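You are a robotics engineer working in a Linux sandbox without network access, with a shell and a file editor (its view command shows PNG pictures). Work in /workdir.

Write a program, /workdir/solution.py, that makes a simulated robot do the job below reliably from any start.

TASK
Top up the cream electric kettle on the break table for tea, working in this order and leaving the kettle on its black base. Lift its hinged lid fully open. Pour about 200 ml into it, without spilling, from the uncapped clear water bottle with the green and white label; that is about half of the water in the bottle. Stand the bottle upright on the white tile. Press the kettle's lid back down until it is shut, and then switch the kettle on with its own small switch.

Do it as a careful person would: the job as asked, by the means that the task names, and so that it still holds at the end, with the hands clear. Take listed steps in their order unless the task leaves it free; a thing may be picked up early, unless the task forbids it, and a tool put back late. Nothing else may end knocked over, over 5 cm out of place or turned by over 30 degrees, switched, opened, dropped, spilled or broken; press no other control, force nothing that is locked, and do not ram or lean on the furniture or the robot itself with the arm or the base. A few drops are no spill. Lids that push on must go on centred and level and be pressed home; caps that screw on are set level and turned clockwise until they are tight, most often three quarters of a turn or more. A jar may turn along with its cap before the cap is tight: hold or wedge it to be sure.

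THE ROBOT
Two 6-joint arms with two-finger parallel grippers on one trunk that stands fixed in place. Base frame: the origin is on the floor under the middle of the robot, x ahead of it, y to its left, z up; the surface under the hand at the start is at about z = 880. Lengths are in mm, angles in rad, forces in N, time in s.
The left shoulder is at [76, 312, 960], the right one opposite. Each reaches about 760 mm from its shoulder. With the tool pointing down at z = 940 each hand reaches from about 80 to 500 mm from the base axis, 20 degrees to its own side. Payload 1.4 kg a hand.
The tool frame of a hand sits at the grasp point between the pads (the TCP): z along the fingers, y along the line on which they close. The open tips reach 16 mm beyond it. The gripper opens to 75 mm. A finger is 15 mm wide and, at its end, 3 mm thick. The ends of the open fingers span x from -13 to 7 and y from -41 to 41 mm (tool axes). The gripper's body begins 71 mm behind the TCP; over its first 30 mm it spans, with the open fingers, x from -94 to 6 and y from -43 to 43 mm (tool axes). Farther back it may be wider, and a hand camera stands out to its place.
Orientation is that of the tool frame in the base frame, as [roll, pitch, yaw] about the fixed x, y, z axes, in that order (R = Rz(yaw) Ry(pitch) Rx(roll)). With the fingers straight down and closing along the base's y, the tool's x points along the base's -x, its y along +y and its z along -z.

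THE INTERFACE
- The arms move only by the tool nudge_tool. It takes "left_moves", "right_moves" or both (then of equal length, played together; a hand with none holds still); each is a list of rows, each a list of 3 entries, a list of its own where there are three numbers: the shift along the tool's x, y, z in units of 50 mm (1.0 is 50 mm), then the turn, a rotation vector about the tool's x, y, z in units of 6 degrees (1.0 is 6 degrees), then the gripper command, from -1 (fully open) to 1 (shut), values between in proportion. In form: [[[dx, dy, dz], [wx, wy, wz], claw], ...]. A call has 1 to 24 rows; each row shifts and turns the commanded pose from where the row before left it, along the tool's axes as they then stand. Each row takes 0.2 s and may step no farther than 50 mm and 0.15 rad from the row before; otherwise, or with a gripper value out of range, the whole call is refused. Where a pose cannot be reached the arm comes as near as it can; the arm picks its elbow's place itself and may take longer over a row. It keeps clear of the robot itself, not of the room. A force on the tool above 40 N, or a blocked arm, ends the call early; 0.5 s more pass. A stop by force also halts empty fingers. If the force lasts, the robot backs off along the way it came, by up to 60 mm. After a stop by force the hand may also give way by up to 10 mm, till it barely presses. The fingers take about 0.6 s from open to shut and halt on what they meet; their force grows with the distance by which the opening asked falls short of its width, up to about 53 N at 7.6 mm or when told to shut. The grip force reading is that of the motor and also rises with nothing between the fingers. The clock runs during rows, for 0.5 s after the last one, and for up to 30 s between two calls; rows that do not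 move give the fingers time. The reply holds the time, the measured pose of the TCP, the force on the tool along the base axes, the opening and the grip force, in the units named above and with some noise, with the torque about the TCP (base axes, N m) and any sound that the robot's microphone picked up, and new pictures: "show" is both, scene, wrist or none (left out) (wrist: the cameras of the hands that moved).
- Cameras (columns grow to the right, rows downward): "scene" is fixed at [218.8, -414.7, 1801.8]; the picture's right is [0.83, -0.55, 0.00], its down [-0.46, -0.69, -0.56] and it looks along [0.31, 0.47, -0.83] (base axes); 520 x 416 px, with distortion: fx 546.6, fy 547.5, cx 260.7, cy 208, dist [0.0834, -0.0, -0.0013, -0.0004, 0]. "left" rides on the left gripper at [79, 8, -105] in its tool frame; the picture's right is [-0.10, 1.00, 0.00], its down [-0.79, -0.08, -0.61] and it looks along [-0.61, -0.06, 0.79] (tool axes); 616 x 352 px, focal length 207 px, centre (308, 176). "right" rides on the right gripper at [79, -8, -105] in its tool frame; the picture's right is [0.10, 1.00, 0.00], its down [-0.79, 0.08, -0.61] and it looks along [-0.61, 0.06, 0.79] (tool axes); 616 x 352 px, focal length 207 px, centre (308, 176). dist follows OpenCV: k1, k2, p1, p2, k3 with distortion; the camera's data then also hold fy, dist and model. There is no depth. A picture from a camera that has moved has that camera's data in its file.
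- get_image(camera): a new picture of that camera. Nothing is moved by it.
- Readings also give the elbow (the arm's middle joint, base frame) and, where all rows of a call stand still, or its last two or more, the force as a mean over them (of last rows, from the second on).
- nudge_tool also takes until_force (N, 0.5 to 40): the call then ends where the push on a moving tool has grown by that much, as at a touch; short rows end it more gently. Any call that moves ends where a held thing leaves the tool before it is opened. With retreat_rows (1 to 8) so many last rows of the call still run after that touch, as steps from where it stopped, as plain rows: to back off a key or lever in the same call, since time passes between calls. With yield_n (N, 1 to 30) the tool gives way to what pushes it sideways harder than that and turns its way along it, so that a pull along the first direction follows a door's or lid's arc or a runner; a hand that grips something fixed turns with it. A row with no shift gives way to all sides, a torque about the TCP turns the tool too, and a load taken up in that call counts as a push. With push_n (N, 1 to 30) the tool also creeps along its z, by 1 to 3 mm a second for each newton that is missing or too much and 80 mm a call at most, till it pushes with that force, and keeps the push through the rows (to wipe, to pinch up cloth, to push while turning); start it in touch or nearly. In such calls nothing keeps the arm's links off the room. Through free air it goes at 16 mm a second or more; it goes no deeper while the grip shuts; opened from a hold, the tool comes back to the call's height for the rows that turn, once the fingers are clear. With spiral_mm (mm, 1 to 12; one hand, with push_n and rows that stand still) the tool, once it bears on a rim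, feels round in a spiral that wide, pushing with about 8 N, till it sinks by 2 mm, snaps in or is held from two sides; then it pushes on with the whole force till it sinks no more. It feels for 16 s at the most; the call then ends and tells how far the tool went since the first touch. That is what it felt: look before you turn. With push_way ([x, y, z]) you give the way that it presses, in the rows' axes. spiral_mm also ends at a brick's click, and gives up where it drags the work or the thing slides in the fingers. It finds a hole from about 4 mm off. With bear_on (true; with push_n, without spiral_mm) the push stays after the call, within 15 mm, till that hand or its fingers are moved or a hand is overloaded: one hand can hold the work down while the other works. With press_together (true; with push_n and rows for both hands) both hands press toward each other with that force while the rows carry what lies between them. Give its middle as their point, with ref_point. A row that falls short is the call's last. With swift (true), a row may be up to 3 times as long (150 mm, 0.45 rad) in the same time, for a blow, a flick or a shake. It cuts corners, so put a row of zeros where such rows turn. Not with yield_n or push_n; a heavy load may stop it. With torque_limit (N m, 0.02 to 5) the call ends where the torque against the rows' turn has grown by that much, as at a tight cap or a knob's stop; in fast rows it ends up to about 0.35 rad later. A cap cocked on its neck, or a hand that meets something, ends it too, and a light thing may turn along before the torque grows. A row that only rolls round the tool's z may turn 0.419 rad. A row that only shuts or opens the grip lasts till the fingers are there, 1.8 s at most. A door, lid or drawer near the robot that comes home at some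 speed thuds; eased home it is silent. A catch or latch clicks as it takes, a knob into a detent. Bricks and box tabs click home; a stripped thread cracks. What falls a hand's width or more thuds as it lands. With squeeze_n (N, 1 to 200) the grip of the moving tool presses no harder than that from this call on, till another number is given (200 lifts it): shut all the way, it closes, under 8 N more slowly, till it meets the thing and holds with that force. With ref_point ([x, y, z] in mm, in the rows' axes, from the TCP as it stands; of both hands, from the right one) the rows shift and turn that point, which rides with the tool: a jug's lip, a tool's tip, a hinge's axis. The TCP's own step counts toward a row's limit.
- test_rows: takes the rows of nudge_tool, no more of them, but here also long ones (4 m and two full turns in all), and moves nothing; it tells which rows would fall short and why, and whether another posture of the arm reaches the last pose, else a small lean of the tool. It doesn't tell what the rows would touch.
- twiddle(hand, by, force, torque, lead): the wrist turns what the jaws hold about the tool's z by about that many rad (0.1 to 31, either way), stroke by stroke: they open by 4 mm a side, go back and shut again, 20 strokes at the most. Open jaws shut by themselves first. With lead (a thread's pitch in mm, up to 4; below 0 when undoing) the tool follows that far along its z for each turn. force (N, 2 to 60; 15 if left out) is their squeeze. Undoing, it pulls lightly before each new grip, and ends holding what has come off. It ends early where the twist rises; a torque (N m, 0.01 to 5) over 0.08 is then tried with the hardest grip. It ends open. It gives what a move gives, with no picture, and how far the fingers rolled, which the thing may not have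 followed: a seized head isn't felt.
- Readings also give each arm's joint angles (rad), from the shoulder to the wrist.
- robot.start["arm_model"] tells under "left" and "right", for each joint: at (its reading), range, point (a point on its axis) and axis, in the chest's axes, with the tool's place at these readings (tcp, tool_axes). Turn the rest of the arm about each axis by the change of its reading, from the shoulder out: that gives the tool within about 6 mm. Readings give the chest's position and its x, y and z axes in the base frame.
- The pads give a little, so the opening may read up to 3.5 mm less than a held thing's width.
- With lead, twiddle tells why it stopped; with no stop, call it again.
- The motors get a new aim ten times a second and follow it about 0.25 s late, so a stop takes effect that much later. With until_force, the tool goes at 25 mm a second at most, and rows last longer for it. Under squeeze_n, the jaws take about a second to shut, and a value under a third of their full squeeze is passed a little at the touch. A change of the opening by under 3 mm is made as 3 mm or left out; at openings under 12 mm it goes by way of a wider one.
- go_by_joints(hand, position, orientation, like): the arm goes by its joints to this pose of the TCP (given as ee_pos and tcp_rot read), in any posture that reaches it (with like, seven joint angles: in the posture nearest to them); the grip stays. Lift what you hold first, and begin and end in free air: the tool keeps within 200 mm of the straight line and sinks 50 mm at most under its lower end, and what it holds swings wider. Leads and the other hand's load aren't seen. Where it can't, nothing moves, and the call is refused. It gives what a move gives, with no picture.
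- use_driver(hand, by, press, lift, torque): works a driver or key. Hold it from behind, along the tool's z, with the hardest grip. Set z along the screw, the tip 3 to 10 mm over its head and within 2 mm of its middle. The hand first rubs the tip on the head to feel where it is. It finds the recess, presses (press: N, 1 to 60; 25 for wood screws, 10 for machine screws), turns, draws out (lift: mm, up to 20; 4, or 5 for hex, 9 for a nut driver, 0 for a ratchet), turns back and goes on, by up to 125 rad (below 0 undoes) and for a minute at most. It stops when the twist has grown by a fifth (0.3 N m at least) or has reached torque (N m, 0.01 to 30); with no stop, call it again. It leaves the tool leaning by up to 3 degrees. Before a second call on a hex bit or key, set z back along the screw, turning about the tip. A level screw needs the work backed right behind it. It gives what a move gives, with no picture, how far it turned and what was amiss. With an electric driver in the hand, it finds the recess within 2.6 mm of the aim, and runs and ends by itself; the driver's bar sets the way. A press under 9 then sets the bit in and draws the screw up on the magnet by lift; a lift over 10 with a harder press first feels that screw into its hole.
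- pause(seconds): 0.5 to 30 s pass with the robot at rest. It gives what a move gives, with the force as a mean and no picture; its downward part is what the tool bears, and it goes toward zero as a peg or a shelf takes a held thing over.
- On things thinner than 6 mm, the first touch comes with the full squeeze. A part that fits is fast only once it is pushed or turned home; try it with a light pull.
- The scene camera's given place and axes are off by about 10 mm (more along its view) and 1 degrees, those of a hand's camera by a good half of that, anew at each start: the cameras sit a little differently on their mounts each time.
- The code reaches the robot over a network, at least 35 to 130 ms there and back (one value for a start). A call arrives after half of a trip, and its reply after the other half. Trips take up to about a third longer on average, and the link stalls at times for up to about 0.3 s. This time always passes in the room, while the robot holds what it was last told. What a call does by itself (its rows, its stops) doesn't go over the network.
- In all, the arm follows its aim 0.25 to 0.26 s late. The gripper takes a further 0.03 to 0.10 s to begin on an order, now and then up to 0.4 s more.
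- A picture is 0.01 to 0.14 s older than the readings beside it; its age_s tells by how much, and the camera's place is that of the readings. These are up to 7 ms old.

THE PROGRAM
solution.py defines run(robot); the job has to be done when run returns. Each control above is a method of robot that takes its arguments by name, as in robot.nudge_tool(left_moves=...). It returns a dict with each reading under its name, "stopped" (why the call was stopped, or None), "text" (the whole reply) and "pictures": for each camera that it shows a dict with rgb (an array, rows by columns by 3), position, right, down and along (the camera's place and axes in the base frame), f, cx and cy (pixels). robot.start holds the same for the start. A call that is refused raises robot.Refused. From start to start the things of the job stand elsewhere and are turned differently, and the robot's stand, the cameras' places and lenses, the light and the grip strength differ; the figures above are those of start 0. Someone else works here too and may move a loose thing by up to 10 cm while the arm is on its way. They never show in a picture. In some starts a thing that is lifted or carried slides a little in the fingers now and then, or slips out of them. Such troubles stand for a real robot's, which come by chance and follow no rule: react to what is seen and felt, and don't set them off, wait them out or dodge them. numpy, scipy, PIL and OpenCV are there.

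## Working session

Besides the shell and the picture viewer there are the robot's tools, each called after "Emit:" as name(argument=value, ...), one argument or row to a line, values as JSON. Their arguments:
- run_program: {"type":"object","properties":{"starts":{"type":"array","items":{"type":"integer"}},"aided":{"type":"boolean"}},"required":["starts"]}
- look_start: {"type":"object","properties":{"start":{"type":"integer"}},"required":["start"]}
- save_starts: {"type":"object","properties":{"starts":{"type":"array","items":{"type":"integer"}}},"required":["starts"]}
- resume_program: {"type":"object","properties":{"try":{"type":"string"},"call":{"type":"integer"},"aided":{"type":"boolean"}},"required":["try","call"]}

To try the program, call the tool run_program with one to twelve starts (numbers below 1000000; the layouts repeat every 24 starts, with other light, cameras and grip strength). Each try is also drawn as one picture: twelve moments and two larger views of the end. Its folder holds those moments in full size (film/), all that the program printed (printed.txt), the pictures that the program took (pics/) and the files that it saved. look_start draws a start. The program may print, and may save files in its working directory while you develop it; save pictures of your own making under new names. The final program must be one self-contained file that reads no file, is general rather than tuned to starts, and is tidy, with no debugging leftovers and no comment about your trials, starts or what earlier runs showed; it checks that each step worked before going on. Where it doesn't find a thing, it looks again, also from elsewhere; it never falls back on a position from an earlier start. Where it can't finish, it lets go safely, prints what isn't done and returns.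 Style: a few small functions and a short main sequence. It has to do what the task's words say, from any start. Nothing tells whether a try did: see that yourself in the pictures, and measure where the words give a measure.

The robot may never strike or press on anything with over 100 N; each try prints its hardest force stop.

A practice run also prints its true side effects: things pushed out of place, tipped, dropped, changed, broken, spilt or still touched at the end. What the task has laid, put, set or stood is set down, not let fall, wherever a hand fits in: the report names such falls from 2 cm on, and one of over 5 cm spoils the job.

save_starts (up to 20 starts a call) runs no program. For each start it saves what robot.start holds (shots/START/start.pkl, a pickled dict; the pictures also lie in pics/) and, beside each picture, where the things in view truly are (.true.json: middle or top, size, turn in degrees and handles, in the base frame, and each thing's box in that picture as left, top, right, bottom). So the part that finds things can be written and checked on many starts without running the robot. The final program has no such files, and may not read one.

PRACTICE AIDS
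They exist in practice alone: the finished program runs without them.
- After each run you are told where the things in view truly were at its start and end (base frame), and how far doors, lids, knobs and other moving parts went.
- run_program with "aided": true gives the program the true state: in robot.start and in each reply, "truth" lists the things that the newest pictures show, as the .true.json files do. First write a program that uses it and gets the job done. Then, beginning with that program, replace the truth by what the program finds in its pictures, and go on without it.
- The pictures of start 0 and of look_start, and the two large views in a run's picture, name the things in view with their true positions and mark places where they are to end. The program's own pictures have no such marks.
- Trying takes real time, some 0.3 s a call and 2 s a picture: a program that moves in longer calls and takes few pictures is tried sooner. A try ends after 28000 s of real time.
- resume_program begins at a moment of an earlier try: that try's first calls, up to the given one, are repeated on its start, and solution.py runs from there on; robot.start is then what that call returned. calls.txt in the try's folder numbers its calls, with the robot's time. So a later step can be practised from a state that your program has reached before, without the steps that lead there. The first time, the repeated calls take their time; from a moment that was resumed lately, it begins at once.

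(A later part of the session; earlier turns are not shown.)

View /workdir/v/lv.png

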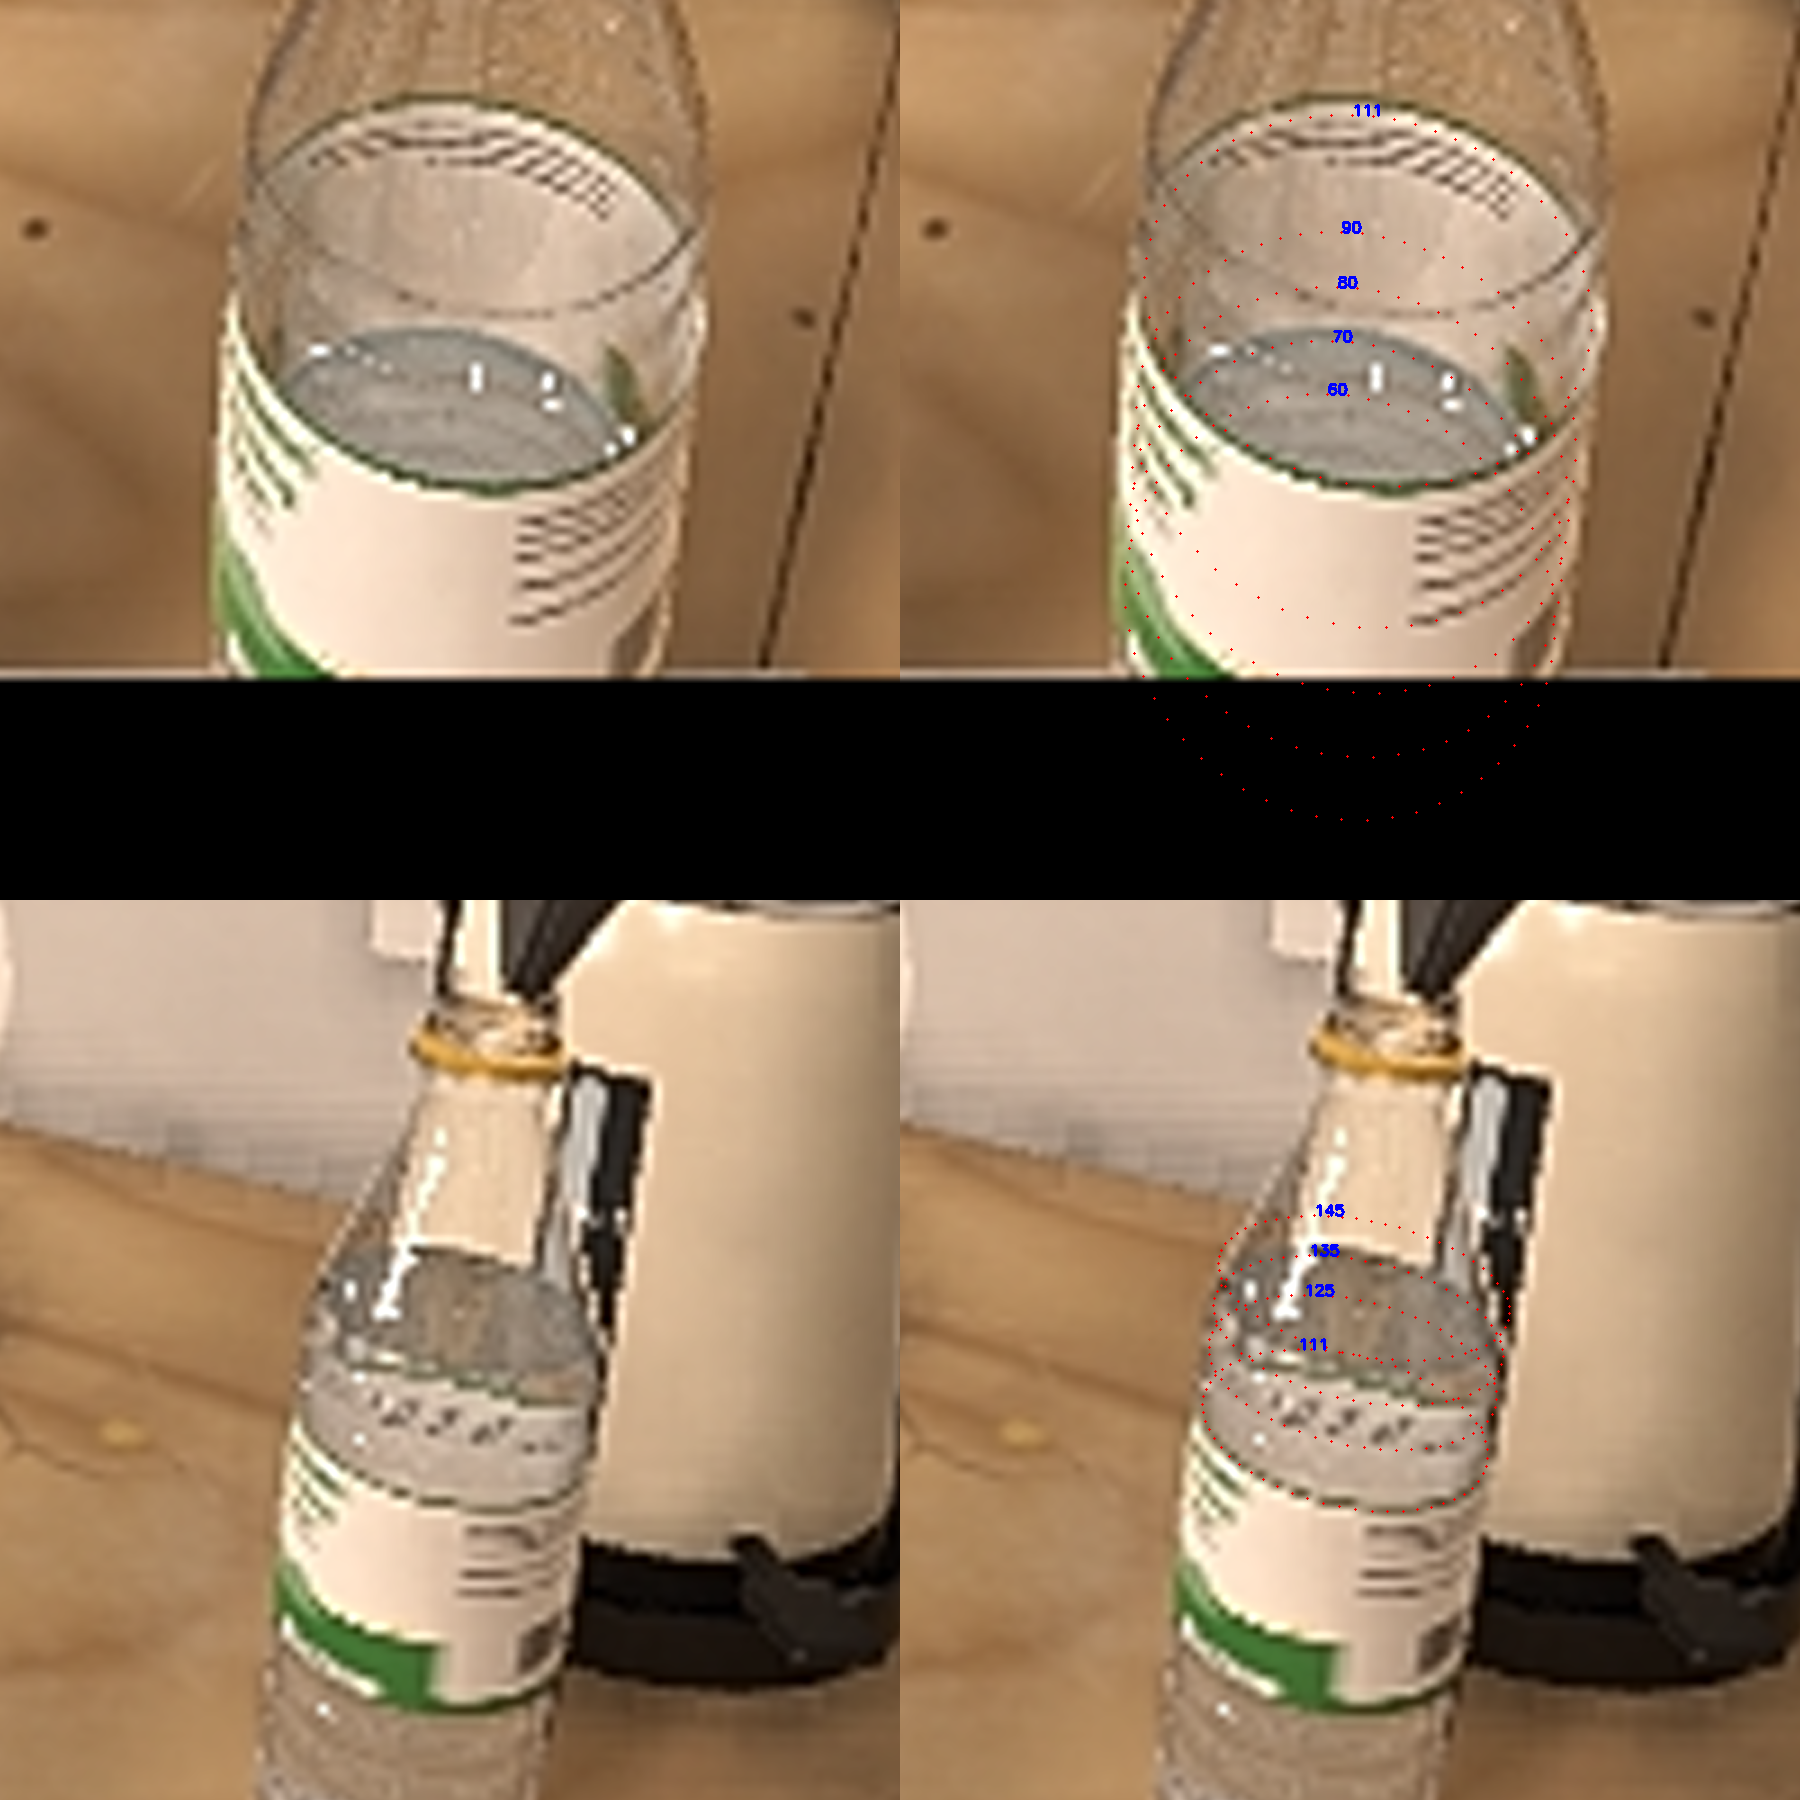

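Emit:
run_program(
  starts=[112,113,114,115,116,117,118,119,120,121,122,123],
)

```text
start 112: the program ran to its end; ended at 400 s after 309 calls; force stops 0; side effects: none; picture: runs/025_start112/film.png
truly, at the start (base frame, mm): kettle lid middle [721.0, -155.0, 1095.0], turned to -0.0 degrees (shut 0.0, open 82.0); water bottle middle [503.0, 46.0, 986.0], turned 169.0 degrees; kettle middle [720.0, -183.0, 994.0], turned -90.0 degrees; white wall tile middle [489.0, -140.0, 884.0], turned 133.0 degrees; kettle switch middle [623.0, -208.0, 918.0], turned to 0.0 degrees (shut 0.0, open 14.0); teaspoon middle [450.0, 470.0, 887.0], turned -170.0 degrees; enamel mug middle [440.0, 320.0, 920.0], turned -120.0 degrees; kettle base middle [720.0, -152.0, 891.0], turned -90.0 degrees; microwave cord middle [785.0, -380.0, 909.0]; microwave plug middle [878.0, -330.0, 1050.0], turned -90.0 degrees; enamel mug middle [440.0, 180.0, 920.0], turned -180.0 degrees; ham sandwich middle [600.0, 530.0, 898.0]; dish towel middle [613.0, 397.0, 881.0], its own corners [[543.0, 501.0, 881.0], [537.0, 304.0, 881.0], [675.0, 296.0, 881.0], [682.0, 493.0, 881.0]], 100% lying open; kettle cord middle [849.0, -94.0, 919.0]; paper cup middle [620.0, 100.0, 936.0], turned -180.0 degrees; kettle plug middle [878.0, -60.0, 1050.0], turned -90.0 degrees
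truly, at the end (base frame, mm): kettle lid middle [721.0, -156.0, 1095.0], turned to -0.0 degrees (shut 0.0, open 82.0); water bottle middle [491.0, -142.0, 994.0], turned 152.0 degrees; kettle middle [721.0, -184.0, 994.0], turned -91.0 degrees; white wall tile middle [489.0, -140.0, 884.0], turned 133.0 degrees; kettle switch middle [625.0, -207.0, 909.0], turned to 14.0 degrees (shut 0.0, open 14.0); enamel mug middle [440.0, 180.0, 920.0], turned -180.0 degrees; enamel mug middle [440.0, 320.0, 920.0], turned -120.0 degrees; microwave door middle [328.0, -544.0, 1021.0], turned to 0.0 degrees (shut 0.0, open 100.0); paper cup middle [620.0, 100.0, 936.0], turned -180.0 degrees
truly, parts that move: kettle lid turns from 0 (shut) to 82 (open) degrees: -0 at the start, -0 to 82 on the way, -0 at the end; kettle switch turns from 0 (shut) to 14 (open) degrees: 0 at the start, 0 to 14 on the way, 14 at the end; microwave door turns from 0 (shut) to 100 (open) degrees: 0 at the start, 0 to 0 on the way, 0 at the end; radio tuning knob turns from 0 (shut) to 270 (open) degrees: 0 at the start, 0 to 0 on the way, 0 at the end; radio volume knob turns from 0 (shut) to 270 (open) degrees: 0 at the start, 0 to 0 on the way, 0 at the end
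Done: about 190 ml poured, the lid is shut and the kettle is on.

start 113: the program ran to its end; ended at 382 s after 305 calls; force stops 0; side effects: none; picture: runs/025_start113/film.png
truly, at the start (base frame, mm): kettle lid middle [721.0, -205.0, 1095.0], turned to -0.0 degrees (shut 0.0, open 82.0); water bottle middle [559.0, -134.0, 986.0], turned 65.0 degrees; kettle middle [720.0, -233.0, 994.0], turned -90.0 degrees; white wall tile middle [447.0, -28.0, 884.0], turned -73.0 degrees; kettle switch middle [623.0, -258.0, 918.0], turned to 0.0 degrees (shut 0.0, open 14.0); teaspoon middle [450.0, 420.0, 887.0], turned -170.0 degrees; kettle base middle [720.0, -202.0, 891.0], turned -90.0 degrees; enamel mug middle [440.0, 270.0, 920.0], turned -120.0 degrees; microwave door middle [328.0, -594.0, 1021.0], turned to 0.0 degrees (shut 0.0, open 100.0); microwave cord middle [785.0, -430.0, 909.0]; paper cup middle [620.0, 50.0, 936.0], turned -180.0 degrees; ham sandwich middle [600.0, 480.0, 898.0]; microwave plug middle [878.0, -380.0, 1050.0], turned -90.0 degrees; enamel mug middle [440.0, 130.0, 920.0], turned -180.0 degrees; kettle cord middle [849.0, -144.0, 919.0]; dish towel middle [613.0, 347.0, 881.0], its own corners [[543.0, 451.0, 881.0], [537.0, 254.0, 881.0], [675.0, 246.0, 881.0], [682.0, 443.0, 881.0]], 100% lying open
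truly, at the end (base frame, mm): kettle lid middle [722.0, -205.0, 1095.0], turned to -0.0 degrees (shut 0.0, open 82.0); water bottle middle [446.0, -30.0, 994.0], turned 82.0 degrees; kettle middle [721.0, -233.0, 994.0], turned -91.0 degrees; white wall tile middle [447.0, -28.0, 884.0], turned -73.0 degrees; kettle switch middle [625.0, -255.0, 908.0], turned to 14.0 degrees (shut 0.0, open 14.0); enamel mug middle [440.0, 130.0, 920.0], turned -180.0 degrees; enamel mug middle [440.0, 270.0, 920.0], turned -120.0 degrees; teaspoon middle [450.0, 420.0, 887.0], turned -170.0 degrees; paper cup middle [620.0, 50.0, 936.0], turned -180.0 degrees
truly, parts that move: kettle lid turns from 0 (shut) to 82 (open) degrees: -0 at the start, -0 to 82 on the way, -0 at the end; kettle switch turns from 0 (shut) to 14 (open) degrees: 0 at the start, 0 to 14 on the way, 14 at the end; microwave door turns from 0 (shut) to 100 (open) degrees: 0 at the start, 0 to 0 on the way, 0 at the end; radio tuning knob turns from 0 (shut) to 270 (open) degrees: 0 at the start, 0 to 0 on the way, 0 at the end; radio volume knob turns from 0 (shut) to 270 (open) degrees: 0 at the start, 0 to 0 on the way, 0 at the end
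Done: about 195 ml poured, the lid is shut and the kettle is on.

start 114: the program ran to its end; ended at 395 s after 314 calls; force stops 0; side effects: none; picture: runs/025_start114/film.png
truly, at the start (base frame, mm): kettle lid middle [721.0, -105.0, 1095.0], turned to -0.0 degrees (shut 0.0, open 82.0); water bottle middle [556.0, 12.0, 986.0], turned -130.0 degrees; kettle middle [720.0, -133.0, 994.0], turned -90.0 degrees; white wall tile middle [425.0, 22.0, 884.0], turned -67.0 degrees; kettle switch middle [623.0, -158.0, 918.0], turned to 0.0 degrees (shut 0.0, open 14.0); teaspoon middle [450.0, 520.0, 887.0], turned -170.0 degrees; enamel mug middle [440.0, 370.0, 920.0], turned -120.0 degrees; microwave door middle [328.0, -494.0, 1021.0], turned to 0.0 degrees (shut 0.0, open 100.0); enamel mug middle [440.0, 230.0, 920.0], turned -180.0 degrees; kettle base middle [720.0, -102.0, 891.0], turned -90.0 degrees; ham sandwich middle [600.0, 580.0, 898.0]; dish towel middle [613.0, 447.0, 881.0], its own corners [[543.0, 551.0, 881.0], [537.0, 354.0, 881.0], [675.0, 346.0, 881.0], [682.0, 543.0, 881.0]], 100% lying open; microwave cord middle [785.0, -330.0, 909.0]
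truly, at the end (base frame, mm): kettle lid middle [721.0, -106.0, 1095.0], turned to -0.0 degrees (shut 0.0, open 82.0); water bottle middle [425.0, 23.0, 994.0], turned -118.0 degrees; kettle middle [720.0, -134.0, 994.0], turned -90.0 degrees; white wall tile middle [425.0, 22.0, 884.0], turned -67.0 degrees; kettle switch middle [625.0, -157.0, 908.0], turned to 14.0 degrees (shut 0.0, open 14.0); enamel mug middle [440.0, 230.0, 920.0], turned -180.0 degrees; microwave door middle [328.0, -494.0, 1021.0], turned to 0.0 degrees (shut 0.0, open 100.0); enamel mug middle [440.0, 370.0, 920.0], turned -120.0 degrees; paper cup middle [620.0, 150.0, 936.0], turned -180.0 degrees
truly, parts that move: kettle lid turns from 0 (shut) to 82 (open) degrees: -0 at the start, -0 to 82 on the way, -0 at the end; kettle switch turns from 0 (shut) to 14 (open) degrees: 0 at the start, 0 to 14 on the way, 14 at the end; microwave door turns from 0 (shut) to 100 (open) degrees: 0 at the start, 0 to 0 on the way, 0 at the end; radio tuning knob turns from 0 (shut) to 270 (open) degrees: 0 at the start, 0 to 0 on the way, 0 at the end; radio volume knob turns from 0 (shut) to 270 (open) degrees: 0 at the start, 0 to 0 on the way, 0 at the end; microwave turntable turns from 0 (shut) to 90 (open) degrees: 0 at the start, 0 to 0 on the way, 0 at the end
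Done: about 208 ml poured, the lid is shut and the kettle is on.

start 115: the program ran to its end; ended at 388 s after 309 calls; force stops 0; side effects: none; picture: runs/025_start115/film.png
truly, at the start (base frame, mm): kettle lid middle [721.0, -155.0, 1095.0], turned to -0.0 degrees (shut 0.0, open 82.0); water bottle middle [518.0, -45.0, 986.0], turned 115.0 degrees; kettle middle [720.0, -183.0, 994.0], turned -90.0 degrees; white wall tile middle [443.0, -153.0, 884.0], turned -180.0 degrees; kettle switch middle [623.0, -208.0, 918.0], turned to 0.0 degrees (shut 0.0, open 14.0); teaspoon middle [450.0, 470.0, 887.0], turned -170.0 degrees; enamel mug middle [440.0, 320.0, 920.0], turned -120.0 degrees; microwave door middle [328.0, -544.0, 1021.0], turned to 0.0 degrees (shut 0.0, open 100.0); kettle base middle [720.0, -152.0, 891.0], turned -90.0 degrees; microwave cord middle [785.0, -380.0, 909.0]; enamel mug middle [440.0, 180.0, 920.0], turned -180.0 degrees; microwave plug middle [878.0, -330.0, 1050.0], turned -90.0 degrees; ham sandwich middle [600.0, 530.0, 898.0]; dish towel middle [613.0, 397.0, 881.0], its own corners [[543.0, 501.0, 881.0], [537.0, 304.0, 881.0], [675.0, 296.0, 881.0], [682.0, 493.0, 881.0]], 100% lying open; kettle cord middle [849.0, -94.0, 919.0]; paper cup middle [620.0, 100.0, 936.0], turned -180.0 degrees
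truly, at the end (base frame, mm): kettle lid middle [721.0, -156.0, 1095.0], turned to -0.0 degrees (shut 0.0, open 82.0); water bottle middle [439.0, -164.0, 994.0], turned 99.0 degrees; kettle middle [721.0, -184.0, 994.0], turned -90.0 degrees; white wall tile middle [443.0, -153.0, 884.0], turned -180.0 degrees; kettle switch middle [625.0, -208.0, 909.0], turned to 14.0 degrees (shut 0.0, open 14.0); enamel mug middle [440.0, 180.0, 920.0], turned -180.0 degrees; enamel mug middle [440.0, 320.0, 920.0], turned -120.0 degrees; microwave door middle [328.0, -544.0, 1021.0], turned to 0.0 degrees (shut 0.0, open 100.0); paper cup middle [620.0, 100.0, 936.0], turned -180.0 degrees
truly, parts that move: kettle lid turns from 0 (shut) to 82 (open) degrees: -0 at the start, -0 to 82 on the way, -0 at the end; kettle switch turns from 0 (shut) to 14 (open) degrees: 0 at the start, 0 to 14 on the way, 14 at the end; microwave door turns from 0 (shut) to 100 (open) degrees: 0 at the start, 0 to 0 on the way, 0 at the end; radio tuning knob turns from 0 (shut) to 270 (open) degrees: 0 at the start, 0 to 0 on the way, 0 at the end; radio volume knob turns from 0 (shut) to 270 (open) degrees: 0 at the start, 0 to 0 on the way, 0 at the end
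Done: about 188 ml poured, the lid is shut and the kettle is on.

start 116: the program ran to its end; ended at 399 s after 316 calls; force stops 0; side effects: none; picture: runs/025_start116/film.png
truly, at the start (base frame, mm): kettle lid middle [721.0, -205.0, 1095.0], turned to -0.0 degrees (shut 0.0, open 82.0); water bottle middle [598.0, -44.0, 986.0], turned -174.0 degrees; kettle middle [720.0, -233.0, 994.0], turned -90.0 degrees; white wall tile middle [420.0, -237.0, 884.0], turned 105.0 degrees; kettle switch middle [623.0, -258.0, 918.0], turned to 0.0 degrees (shut 0.0, open 14.0); enamel mug middle [440.0, 270.0, 920.0], turned -120.0 degrees; teaspoon middle [450.0, 420.0, 887.0], turned -170.0 degrees; enamel mug middle [440.0, 130.0, 920.0], turned -180.0 degrees; kettle base middle [720.0, -202.0, 891.0], turned -90.0 degrees; microwave door middle [328.0, -594.0, 1021.0], turned to 0.0 degrees (shut 0.0, open 100.0); microwave cord middle [785.0, -430.0, 909.0]; dish towel middle [613.0, 347.0, 881.0], its own corners [[543.0, 451.0, 881.0], [537.0, 254.0, 881.0], [675.0, 246.0, 881.0], [682.0, 443.0, 881.0]], 100% lying open; ham sandwich middle [600.0, 480.0, 898.0]; paper cup middle [620.0, 50.0, 936.0], turned -180.0 degrees; microwave plug middle [878.0, -380.0, 1050.0], turned -90.0 degrees; kettle cord middle [849.0, -144.0, 919.0]
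truly, at the end (base frame, mm): kettle lid middle [721.0, -206.0, 1095.0], turned to -0.0 degrees (shut 0.0, open 82.0); water bottle middle [420.0, -243.0, 994.0], turned 126.0 degrees; kettle middle [721.0, -234.0, 994.0], turned -90.0 degrees; white wall tile middle [420.0, -237.0, 884.0], turned 105.0 degrees; kettle switch middle [625.0, -257.0, 909.0], turned to 14.0 degrees (shut 0.0, open 14.0); enamel mug middle [440.0, 130.0, 920.0], turned -180.0 degrees; enamel mug middle [440.0, 270.0, 920.0], turned -120.0 degrees; teaspoon middle [450.0, 420.0, 887.0], turned -170.0 degrees
truly, parts that move: kettle lid turns from 0 (shut) to 82 (open) degrees: -0 at the start, -0 to 82 on the way, -0 at the end; kettle switch turns from 0 (shut) to 14 (open) degrees: 0 at the start, 0 to 14 on the way, 14 at the end; microwave door turns from 0 (shut) to 100 (open) degrees: 0 at the start, 0 to 0 on the way, 0 at the end; radio tuning knob turns from 0 (shut) to 270 (open) degrees: 0 at the start, 0 to 0 on the way, 0 at the end; radio volume knob turns from 0 (shut) to 270 (open) degrees: 0 at the start, 0 to 0 on the way, 0 at the end
Done: about 202 ml poured, the lid is shut and the kettle is on.

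start 117: the program ran to its end; ended at 391 s after 312 calls; force stops 0; side effects: none; picture: runs/025_start117/film.png
truly, at the start (base frame, mm): kettle lid middle [721.0, -155.0, 1095.0], turned to -0.0 degrees (shut 0.0, open 82.0); water bottle middle [537.0, -92.0, 986.0], turned -97.0 degrees; kettle middle [720.0, -183.0, 994.0], turned -90.0 degrees; white wall tile middle [452.0, 26.0, 884.0], turned -29.0 degrees; kettle switch middle [623.0, -208.0, 918.0], turned to 0.0 degrees (shut 0.0, open 14.0); teaspoon middle [450.0, 470.0, 887.0], turned -170.0 degrees; enamel mug middle [440.0, 320.0, 920.0], turned -120.0 degrees; microwave door middle [328.0, -544.0, 1021.0], turned to 0.0 degrees (shut 0.0, open 100.0); kettle base middle [720.0, -152.0, 891.0], turned -90.0 degrees; microwave cord middle [785.0, -380.0, 909.0]; enamel mug middle [440.0, 180.0, 920.0], turned -180.0 degrees; microwave plug middle [878.0, -330.0, 1050.0], turned -90.0 degrees; ham sandwich middle [600.0, 530.0, 898.0]; dish towel middle [613.0, 397.0, 881.0], its own corners [[543.0, 501.0, 881.0], [537.0, 304.0, 881.0], [675.0, 296.0, 881.0], [682.0, 493.0, 881.0]], 100% lying open; kettle cord middle [849.0, -94.0, 919.0]; paper cup middle [620.0, 100.0, 936.0], turned -180.0 degrees
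truly, at the end (base frame, mm): kettle lid middle [722.0, -158.0, 1095.0], turned to -0.0 degrees (shut 0.0, open 82.0); water bottle middle [454.0, 29.0, 994.0], turned -91.0 degrees; kettle middle [720.0, -186.0, 994.0], turned -93.0 degrees; white wall tile middle [452.0, 26.0, 884.0], turned -29.0 degrees; kettle switch middle [623.0, -204.0, 909.0], turned to 14.0 degrees (shut 0.0, open 14.0); enamel mug middle [440.0, 180.0, 920.0], turned -180.0 degrees; enamel mug middle [440.0, 320.0, 920.0], turned -120.0 degrees; microwave door middle [328.0, -544.0, 1021.0], turned to 0.0 degrees (shut 0.0, open 100.0); paper cup middle [620.0, 100.0, 936.0], turned -180.0 degrees
truly, parts that move: kettle lid turns from 0 (shut) to 82 (open) degrees: -0 at the start, -0 to 82 on the way, -0 at the end; kettle switch turns from 0 (shut) to 14 (open) degrees: 0 at the start, 0 to 14 on the way, 14 at the end; microwave door turns from 0 (shut) to 100 (open) degrees: 0 at the start, 0 to 0 on the way, 0 at the end; radio tuning knob turns from 0 (shut) to 270 (open) degrees: 0 at the start, 0 to 0 on the way, 0 at the end; radio volume knob turns from 0 (shut) to 270 (open) degrees: 0 at the start, 0 to 0 on the way, 0 at the end
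Done: about 209 ml poured, the lid is shut and the kettle is on.

start 118: the program ran to its end; ended at 459 s after 361 calls; force stops 0; side effects: none; picture: runs/025_start118/film.png
truly, at the start (base frame, mm): kettle lid middle [721.0, -205.0, 1095.0], turned to -0.0 degrees (shut 0.0, open 82.0); water bottle middle [511.0, -52.0, 986.0], turned -16.0 degrees; kettle middle [720.0, -233.0, 994.0], turned -90.0 degrees; white wall tile middle [462.0, -220.0, 884.0], turned -46.0 degrees; kettle switch middle [623.0, -258.0, 918.0], turned to 0.0 degrees (shut 0.0, open 14.0); teaspoon middle [450.0, 420.0, 887.0], turned -170.0 degrees; kettle base middle [720.0, -202.0, 891.0], turned -90.0 degrees; enamel mug middle [440.0, 270.0, 920.0], turned -120.0 degrees; microwave door middle [328.0, -594.0, 1021.0], turned to 0.0 degrees (shut 0.0, open 100.0); microwave cord middle [785.0, -430.0, 909.0]; paper cup middle [620.0, 50.0, 936.0], turned -180.0 degrees; microwave plug middle [878.0, -380.0, 1050.0], turned -90.0 degrees; ham sandwich middle [600.0, 480.0, 898.0]; kettle cord middle [849.0, -144.0, 919.0]; enamel mug middle [440.0, 130.0, 920.0], turned -180.0 degrees; dish towel middle [613.0, 347.0, 881.0], its own corners [[543.0, 451.0, 881.0], [537.0, 254.0, 881.0], [675.0, 246.0, 881.0], [682.0, 443.0, 881.0]], 100% lying open
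truly, at the end (base frame, mm): kettle lid middle [721.0, -206.0, 1095.0], turned to -0.0 degrees (shut 0.0, open 82.0); water bottle middle [458.0, -222.0, 994.0], turned -28.0 degrees; kettle middle [721.0, -234.0, 994.0], turned -90.0 degrees; white wall tile middle [462.0, -220.0, 884.0], turned -46.0 degrees; kettle switch middle [625.0, -257.0, 909.0], turned to 14.0 degrees (shut 0.0, open 14.0); enamel mug middle [440.0, 130.0, 920.0], turned -180.0 degrees; enamel mug middle [440.0, 270.0, 920.0], turned -120.0 degrees; teaspoon middle [450.0, 420.0, 887.0], turned -170.0 degrees; paper cup middle [620.0, 50.0, 936.0], turned -180.0 degrees
truly, parts that move: kettle lid turns from 0 (shut) to 82 (open) degrees: -0 at the start, -0 to 82 on the way, -0 at the end; kettle switch turns from 0 (shut) to 14 (open) degrees: 0 at the start, 0 to 14 on the way, 14 at the end; microwave door turns from 0 (shut) to 100 (open) degrees: 0 at the start, 0 to 0 on the way, 0 at the end; radio tuning knob turns from 0 (shut) to 270 (open) degrees: 0 at the start, 0 to 0 on the way, 0 at the end; radio volume knob turns from 0 (shut) to 270 (open) degrees: 0 at the start, 0 to 0 on the way, 0 at the end
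Done: about 198 ml poured, the lid is shut and the kettle is on.

start 119: the program ran to its end; ended at 399 s after 306 calls; force stops 0; side effects: none; picture: runs/025_start119/film.png
truly, at the start (base frame, mm): kettle lid middle [721.0, -155.0, 1095.0], turned to -0.0 degrees (shut 0.0, open 82.0); water bottle middle [465.0, -76.0, 986.0], turned -160.0 degrees; kettle middle [720.0, -183.0, 994.0], turned -90.0 degrees; white wall tile middle [419.0, -200.0, 884.0], turned -160.0 degrees; kettle switch middle [623.0, -208.0, 918.0], turned to 0.0 degrees (shut 0.0, open 14.0); enamel mug middle [440.0, 320.0, 920.0], turned -120.0 degrees; enamel mug middle [440.0, 180.0, 920.0], turned -180.0 degrees; teaspoon middle [450.0, 470.0, 887.0], turned -170.0 degrees; microwave door middle [328.0, -544.0, 1021.0], turned to 0.0 degrees (shut 0.0, open 100.0); kettle base middle [720.0, -152.0, 891.0], turned -90.0 degrees; microwave cord middle [785.0, -380.0, 909.0]; dish towel middle [613.0, 397.0, 881.0], its own corners [[543.0, 501.0, 881.0], [537.0, 304.0, 881.0], [675.0, 296.0, 881.0], [682.0, 493.0, 881.0]], 100% lying open; microwave plug middle [878.0, -330.0, 1050.0], turned -90.0 degrees; paper cup middle [620.0, 100.0, 936.0], turned -180.0 degrees; ham sandwich middle [600.0, 530.0, 898.0]; kettle cord middle [849.0, -94.0, 919.0]
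truly, at the end (base frame, mm): kettle lid middle [721.0, -155.0, 1095.0], turned to -0.0 degrees (shut 0.0, open 82.0); water bottle middle [422.0, -203.0, 994.0], turned -178.0 degrees; kettle middle [720.0, -183.0, 994.0], turned -90.0 degrees; white wall tile middle [419.0, -200.0, 884.0], turned -160.0 degrees; kettle switch middle [625.0, -206.0, 909.0], turned to 14.0 degrees (shut 0.0, open 14.0); enamel mug middle [440.0, 180.0, 920.0], turned -180.0 degrees; enamel mug middle [440.0, 320.0, 920.0], turned -120.0 degrees; microwave door middle [328.0, -544.0, 1021.0], turned to 0.0 degrees (shut 0.0, open 100.0); paper cup middle [620.0, 100.0, 936.0], turned -180.0 degrees
truly, parts that move: kettle lid turns from 0 (shut) to 82 (open) degrees: -0 at the start, -0 to 82 on the way, -0 at the end; kettle switch turns from 0 (shut) to 14 (open) degrees: 0 at the start, 0 to 14 on the way, 14 at the end; microwave door turns from 0 (shut) to 100 (open) degrees: 0 at the start, 0 to 0 on the way, 0 at the end; radio tuning knob turns from 0 (shut) to 270 (open) degrees: 0 at the start, 0 to 0 on the way, 0 at the end; radio volume knob turns from 0 (shut) to 270 (open) degrees: 0 at the start, 0 to 0 on the way, 0 at the end
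Done: about 199 ml poured, the lid is shut and the kettle is on.

start 120: the program ran to its end; ended at 384 s after 308 calls; force stops 0; side effects: none; picture: runs/025_start120/film.png
truly, at the start (base frame, mm): kettle lid middle [721.0, -105.0, 1095.0], turned to -0.0 degrees (shut 0.0, open 82.0); water bottle middle [568.0, -82.0, 986.0], turned -78.0 degrees; kettle middle [720.0, -133.0, 994.0], turned -90.0 degrees; white wall tile middle [433.0, -68.0, 884.0], turned -130.0 degrees; kettle switch middle [623.0, -158.0, 918.0], turned to 0.0 degrees (shut 0.0, open 14.0); teaspoon middle [450.0, 520.0, 887.0], turned -170.0 degrees; enamel mug middle [440.0, 370.0, 920.0], turned -120.0 degrees; microwave door middle [328.0, -494.0, 1021.0], turned to 0.0 degrees (shut 0.0, open 100.0); enamel mug middle [440.0, 230.0, 920.0], turned -180.0 degrees; kettle base middle [720.0, -102.0, 891.0], turned -90.0 degrees; dish towel middle [613.0, 447.0, 881.0], its own corners [[543.0, 551.0, 881.0], [537.0, 354.0, 881.0], [675.0, 346.0, 881.0], [682.0, 543.0, 881.0]], 100% lying open; ham sandwich middle [600.0, 580.0, 898.0]; microwave cord middle [785.0, -330.0, 909.0]
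truly, at the end (base frame, mm): kettle lid middle [721.0, -105.0, 1095.0], turned to -0.0 degrees (shut 0.0, open 82.0); water bottle middle [424.0, -73.0, 994.0], turned -71.0 degrees; kettle middle [720.0, -133.0, 994.0], turned -90.0 degrees; white wall tile middle [433.0, -68.0, 884.0], turned -130.0 degrees; kettle switch middle [625.0, -156.0, 909.0], turned to 14.0 degrees (shut 0.0, open 14.0); enamel mug middle [440.0, 230.0, 920.0], turned -180.0 degrees; microwave door middle [328.0, -494.0, 1021.0], turned to 0.0 degrees (shut 0.0, open 100.0); enamel mug middle [440.0, 370.0, 920.0], turned -120.0 degrees; paper cup middle [620.0, 150.0, 936.0], turned -180.0 degrees
truly, parts that move: kettle lid turns from 0 (shut) to 82 (open) degrees: -0 at the start, -0 to 82 on the way, -0 at the end; kettle switch turns from 0 (shut) to 14 (open) degrees: 0 at the start, 0 to 14 on the way, 14 at the end; microwave door turns from 0 (shut) to 100 (open) degrees: 0 at the start, 0 to 0 on the way, 0 at the end; microwave turntable turns from 0 (shut) to 90 (open) degrees: 0 at the start, 0 to 0 on the way, 0 at the end; radio tuning knob turns from 0 (shut) to 270 (open) degrees: 0 at the start, 0 to 0 on the way, 0 at the end; radio volume knob turns from 0 (shut) to 270 (open) degrees: 0 at the start, 0 to 0 on the way, 0 at the end
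Done: about 196 ml poured, the lid is shut and the kettle is on.

start 121: the program ran to its end; ended at 423 s after 312 calls; force stops 0; side effects: none; picture: runs/025_start121/film.png
truly, at the start (base frame, mm): kettle lid middle [771.0, -205.0, 1095.0], turned to -0.0 degrees (shut 0.0, open 82.0); water bottle middle [456.0, -51.0, 986.0], turned -117.0 degrees; kettle middle [770.0, -233.0, 994.0], turned -90.0 degrees; white wall tile middle [461.0, -257.0, 884.0], turned -107.0 degrees; kettle switch middle [673.0, -258.0, 918.0], turned to 0.0 degrees (shut 0.0, open 14.0); enamel mug middle [490.0, 270.0, 920.0], turned -120.0 degrees; enamel mug middle [490.0, 130.0, 920.0], turned -180.0 degrees; microwave door middle [378.0, -594.0, 1021.0], turned to 0.0 degrees (shut 0.0, open 100.0); dish towel middle [663.0, 347.0, 881.0], its own corners [[593.0, 451.0, 881.0], [587.0, 254.0, 881.0], [725.0, 246.0, 881.0], [732.0, 443.0, 881.0]], 100% lying open; ham sandwich middle [650.0, 480.0, 898.0]; paper cup middle [670.0, 50.0, 936.0], turned -180.0 degrees
truly, at the end (base frame, mm): kettle lid middle [771.0, -206.0, 1095.0], turned to -0.0 degrees (shut 0.0, open 82.0); water bottle middle [464.0, -266.0, 994.0], turned -124.0 degrees; kettle middle [770.0, -234.0, 994.0], turned -90.0 degrees; white wall tile middle [461.0, -257.0, 884.0], turned -107.0 degrees; kettle switch middle [674.0, -257.0, 909.0], turned to 14.0 degrees (shut 0.0, open 14.0); enamel mug middle [490.0, 130.0, 920.0], turned -180.0 degrees; enamel mug middle [490.0, 270.0, 920.0], turned -120.0 degrees; teaspoon middle [500.0, 420.0, 887.0], turned -170.0 degrees
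truly, parts that move: kettle lid turns from 0 (shut) to 82 (open) degrees: -0 at the start, -0 to 82 on the way, -0 at the end; kettle switch turns from 0 (shut) to 14 (open) degrees: 0 at the start, 0 to 14 on the way, 14 at the end; microwave door turns from 0 (shut) to 100 (open) degrees: 0 at the start, 0 to 0 on the way, 0 at the end; radio tuning knob turns from 0 (shut) to 270 (open) degrees: 0 at the start, 0 to 0 on the way, 0 at the end; radio volume knob turns from 0 (shut) to 270 (open) degrees: 0 at the start, 0 to 0 on the way, 0 at the end
Done: about 206 ml poured, the lid is shut and the kettle is on.

start 122: the program ran to its end; ended at 400 s after 306 calls; force stops 0; side effects: none; picture: runs/025_start122/film.png
truly, at the start (base frame, mm): kettle lid middle [771.0, -205.0, 1095.0], turned to -0.0 degrees (shut 0.0, open 82.0); water bottle middle [623.0, -99.0, 986.0], turned -51.0 degrees; kettle middle [770.0, -233.0, 994.0], turned -90.0 degrees; white wall tile middle [456.0, -112.0, 884.0], turned -39.0 degrees; kettle switch middle [673.0, -258.0, 918.0], turned to 0.0 degrees (shut 0.0, open 14.0); enamel mug middle [490.0, 270.0, 920.0], turned -120.0 degrees; teaspoon middle [500.0, 420.0, 887.0], turned -170.0 degrees; enamel mug middle [490.0, 130.0, 920.0], turned -180.0 degrees; microwave door middle [378.0, -594.0, 1021.0], turned to 0.0 degrees (shut 0.0, open 100.0); dish towel middle [663.0, 347.0, 881.0], its own corners [[593.0, 451.0, 881.0], [587.0, 254.0, 881.0], [725.0, 246.0, 881.0], [732.0, 443.0, 881.0]], 100% lying open; ham sandwich middle [650.0, 480.0, 898.0]; paper cup middle [670.0, 50.0, 936.0], turned -180.0 degrees
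truly, at the end (base frame, mm): kettle lid middle [771.0, -205.0, 1095.0], turned to -0.0 degrees (shut 0.0, open 82.0); water bottle middle [459.0, -113.0, 994.0], turned -63.0 degrees; kettle middle [770.0, -233.0, 994.0], turned -90.0 degrees; white wall tile middle [456.0, -112.0, 884.0], turned -39.0 degrees; kettle switch middle [674.0, -256.0, 909.0], turned to 14.0 degrees (shut 0.0, open 14.0); enamel mug middle [490.0, 130.0, 920.0], turned -180.0 degrees; enamel mug middle [490.0, 270.0, 920.0], turned -120.0 degrees; teaspoon middle [500.0, 420.0, 887.0], turned -170.0 degrees
truly, parts that move: kettle lid turns from 0 (shut) to 82 (open) degrees: -0 at the start, -0 to 82 on the way, -0 at the end; kettle switch turns from 0 (shut) to 14 (open) degrees: 0 at the start, 0 to 14 on the way, 14 at the end; microwave door turns from 0 (shut) to 100 (open) degrees: 0 at the start, 0 to 0 on the way, 0 at the end; radio tuning knob turns from 0 (shut) to 270 (open) degrees: 0 at the start, 0 to 0 on the way, 0 at the end; radio volume knob turns from 0 (shut) to 270 (open) degrees: 0 at the start, 0 to 0 on the way, 0 at the end
Done: about 194 ml poured, the lid is shut and the kettle is on.

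start 123: the program ran to its end; ended at 384 s after 308 calls; force stops 0; side effects: none; picture: runs/025_start123/film.png
truly, at the start (base frame, mm): kettle lid middle [771.0, -205.0, 1095.0], turned to -0.0 degrees (shut 0.0, open 82.0); water bottle middle [646.0, -54.0, 986.0], turned -36.0 degrees; kettle middle [770.0, -233.0, 994.0], turned -90.0 degrees; white wall tile middle [489.0, -120.0, 884.0], turned 138.0 degrees; kettle switch middle [673.0, -258.0, 918.0], turned to 0.0 degrees (shut 0.0, open 14.0); enamel mug middle [490.0, 270.0, 920.0], turned -120.0 degrees; teaspoon middle [500.0, 420.0, 887.0], turned -170.0 degrees; enamel mug middle [490.0, 130.0, 920.0], turned -180.0 degrees; microwave door middle [378.0, -594.0, 1021.0], turned to 0.0 degrees (shut 0.0, open 100.0); dish towel middle [663.0, 347.0, 881.0], its own corners [[593.0, 451.0, 881.0], [587.0, 254.0, 881.0], [725.0, 246.0, 881.0], [732.0, 443.0, 881.0]], 100% lying open; ham sandwich middle [650.0, 480.0, 898.0]; paper cup middle [670.0, 50.0, 936.0], turned -180.0 degrees
truly, at the end (base frame, mm): kettle lid middle [771.0, -205.0, 1095.0], turned to -0.0 degrees (shut 0.0, open 82.0); water bottle middle [487.0, -121.0, 994.0], turned -79.0 degrees; kettle middle [771.0, -233.0, 994.0], turned -90.0 degrees; white wall tile middle [489.0, -120.0, 884.0], turned 138.0 degrees; kettle switch middle [675.0, -256.0, 909.0], turned to 14.0 degrees (shut 0.0, open 14.0); enamel mug middle [490.0, 130.0, 920.0], turned -180.0 degrees; enamel mug middle [490.0, 270.0, 920.0], turned -120.0 degrees; teaspoon middle [500.0, 420.0, 887.0], turned -170.0 degrees
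truly, parts that move: kettle lid turns from 0 (shut) to 82 (open) degrees: -0 at the start, -0 to 82 on the way, -0 at the end; kettle switch turns from 0 (shut) to 14 (open) degrees: 0 at the start, 0 to 14 on the way, 14 at the end; microwave door turns from 0 (shut) to 100 (open) degrees: 0 at the start, 0 to 0 on the way, 0 at the end; radio tuning knob turns from 0 (shut) to 270 (open) degrees: 0 at the start, 0 to 0 on the way, 0 at the end; radio volume knob turns from 0 (shut) to 270 (open) degrees: 0 at the start, 0 to 0 on the way, 0 at the end
Done: about 193 ml poured, the lid is shut and the kettle is on.
```

```bash
cd /workdir; head -c 700 runs/025_start118/calls.txt; echo; for r in runs/024_* runs/025_*; do echo $r pauses $(grep -c "pause" $r/calls.txt) pics $(ls $r/pics/*.png | wc -l) $(cat $r/printed.txt); done
```

```text
1 3.6 s nudge_tool
2 6.8 s nudge_tool
3 11.0 s nudge_tool
4 11.8 s go_by_joints
5 14.0 s nudge_tool
6 14.8 s go_by_joints
7 14.9 s get_image
8 15.1 s get_image
9 24.1 s nudge_tool
10 24.9 s go_by_joints
11 27.4 s nudge_tool
12 28.2 s go_by_joints
13 28.2 s get_image
14 28.4 s get_image
15 32.5 s nudge_tool
16 33.3 s go_by_joints
17 37.3 s nudge_tool
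18 38.1 s go_by_joints
19 38.2 s get_image
20 38.3 s get_image
21 40.8 s nudge_tool
22 41.6 s go_by_joints
23 44.0 s nudge_tool
24 44.8 s go_by_joints
25 44.9 s get_image
26 45.0 s get_image
27 50.4 s nudge_tool
28 51.2 s go_by_joints
29 52.4 s nudge_tool
30 53.2 s go_by_joints
31 53.3 s get_image
32 53.4 s get_image
33 59.1 s nudge_tool
34 59.9 
runs/024_start100 pauses 2 pics 52 Done: about 193 ml poured, the lid is shut and the kettle is on.
runs/024_start101 pauses 2 pics 52 Done: about 193 ml poured, the lid is shut and the kettle is on.
runs/024_start102 pauses 2 pics 52 Done: about 202 ml poured, the lid is shut and the kettle is on.
runs/024_start103 pauses 2 pics 53 Done: about 202 ml poured, the lid is shut and the kettle is on.
runs/024_start104 pauses 2 pics 52 Done: about 207 ml poured, the lid is shut and the kettle is on.
runs/024_start105 pauses 2 pics 52 Done: about 190 ml poured, the lid is shut and the kettle is on.
runs/024_start106 pauses 2 pics 52 Done: about 197 ml poured, the lid is shut and the kettle is on.
runs/024_start107 pauses 2 pics 52 Done: about 207 ml poured, the lid is shut and the kettle is on.
runs/024_start108 pauses 2 pics 52 Done: about 209 ml poured, the lid is shut and the kettle is on.
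runs/024_start109 pauses 2 pics 52 Done: about 205 ml poured, the lid is shut and the kettle is on.
runs/024_start110 pauses 2 pics 52 Done: about 196 ml poured, the lid is shut and the kettle is on.
runs/024_start111 pauses 2 pics 52 Done: about 200 ml poured, the lid is shut and the kettle is on.
runs/025_start112 pauses 2 pics 52 Done: about 190 ml poured, the lid is shut and the kettle is on.
runs/025_start113 pauses 2 pics 52 Done: about 195 ml poured, the lid is shut and the kettle is on.
runs/025_start114 pauses 2 pics 52 Done: about 208 ml poured, the lid is shut and the kettle is on.
runs/025_start115 pauses 2 pics 52 Done: about 188 ml poured, the lid is shut and the kettle is on.
runs/025_start116 pauses 2 pics 52 Done: about 202 ml poured, the lid is shut and the kettle is on.
runs/025_start117 pauses 2 pics 52 Done: about 209 ml poured, the lid is shut and the kettle is on.
runs/025_start118 pauses 3 pics 65 Done: about 198 ml poured, the lid is shut and the kettle is on.
runs/025_start119 pauses 2 pics 52 Done: about 199 ml poured, the lid is shut and the kettle is on.
runs/025_start120 pauses 2 pics 52 Done: about 196 ml poured, the lid is shut and the kettle is on.
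runs/025_start121 pauses 2 pics 52 Done: about 206 ml poured, the lid is shut and the kettle is on.
runs/025_start122 pauses 2 pics 52 Done: about 194 ml poured, the lid is shut and the kettle is on.
runs/025_start123 pauses 2 pics 52 Done: about 193 ml poured, the lid is shut and the kettle is on.
```

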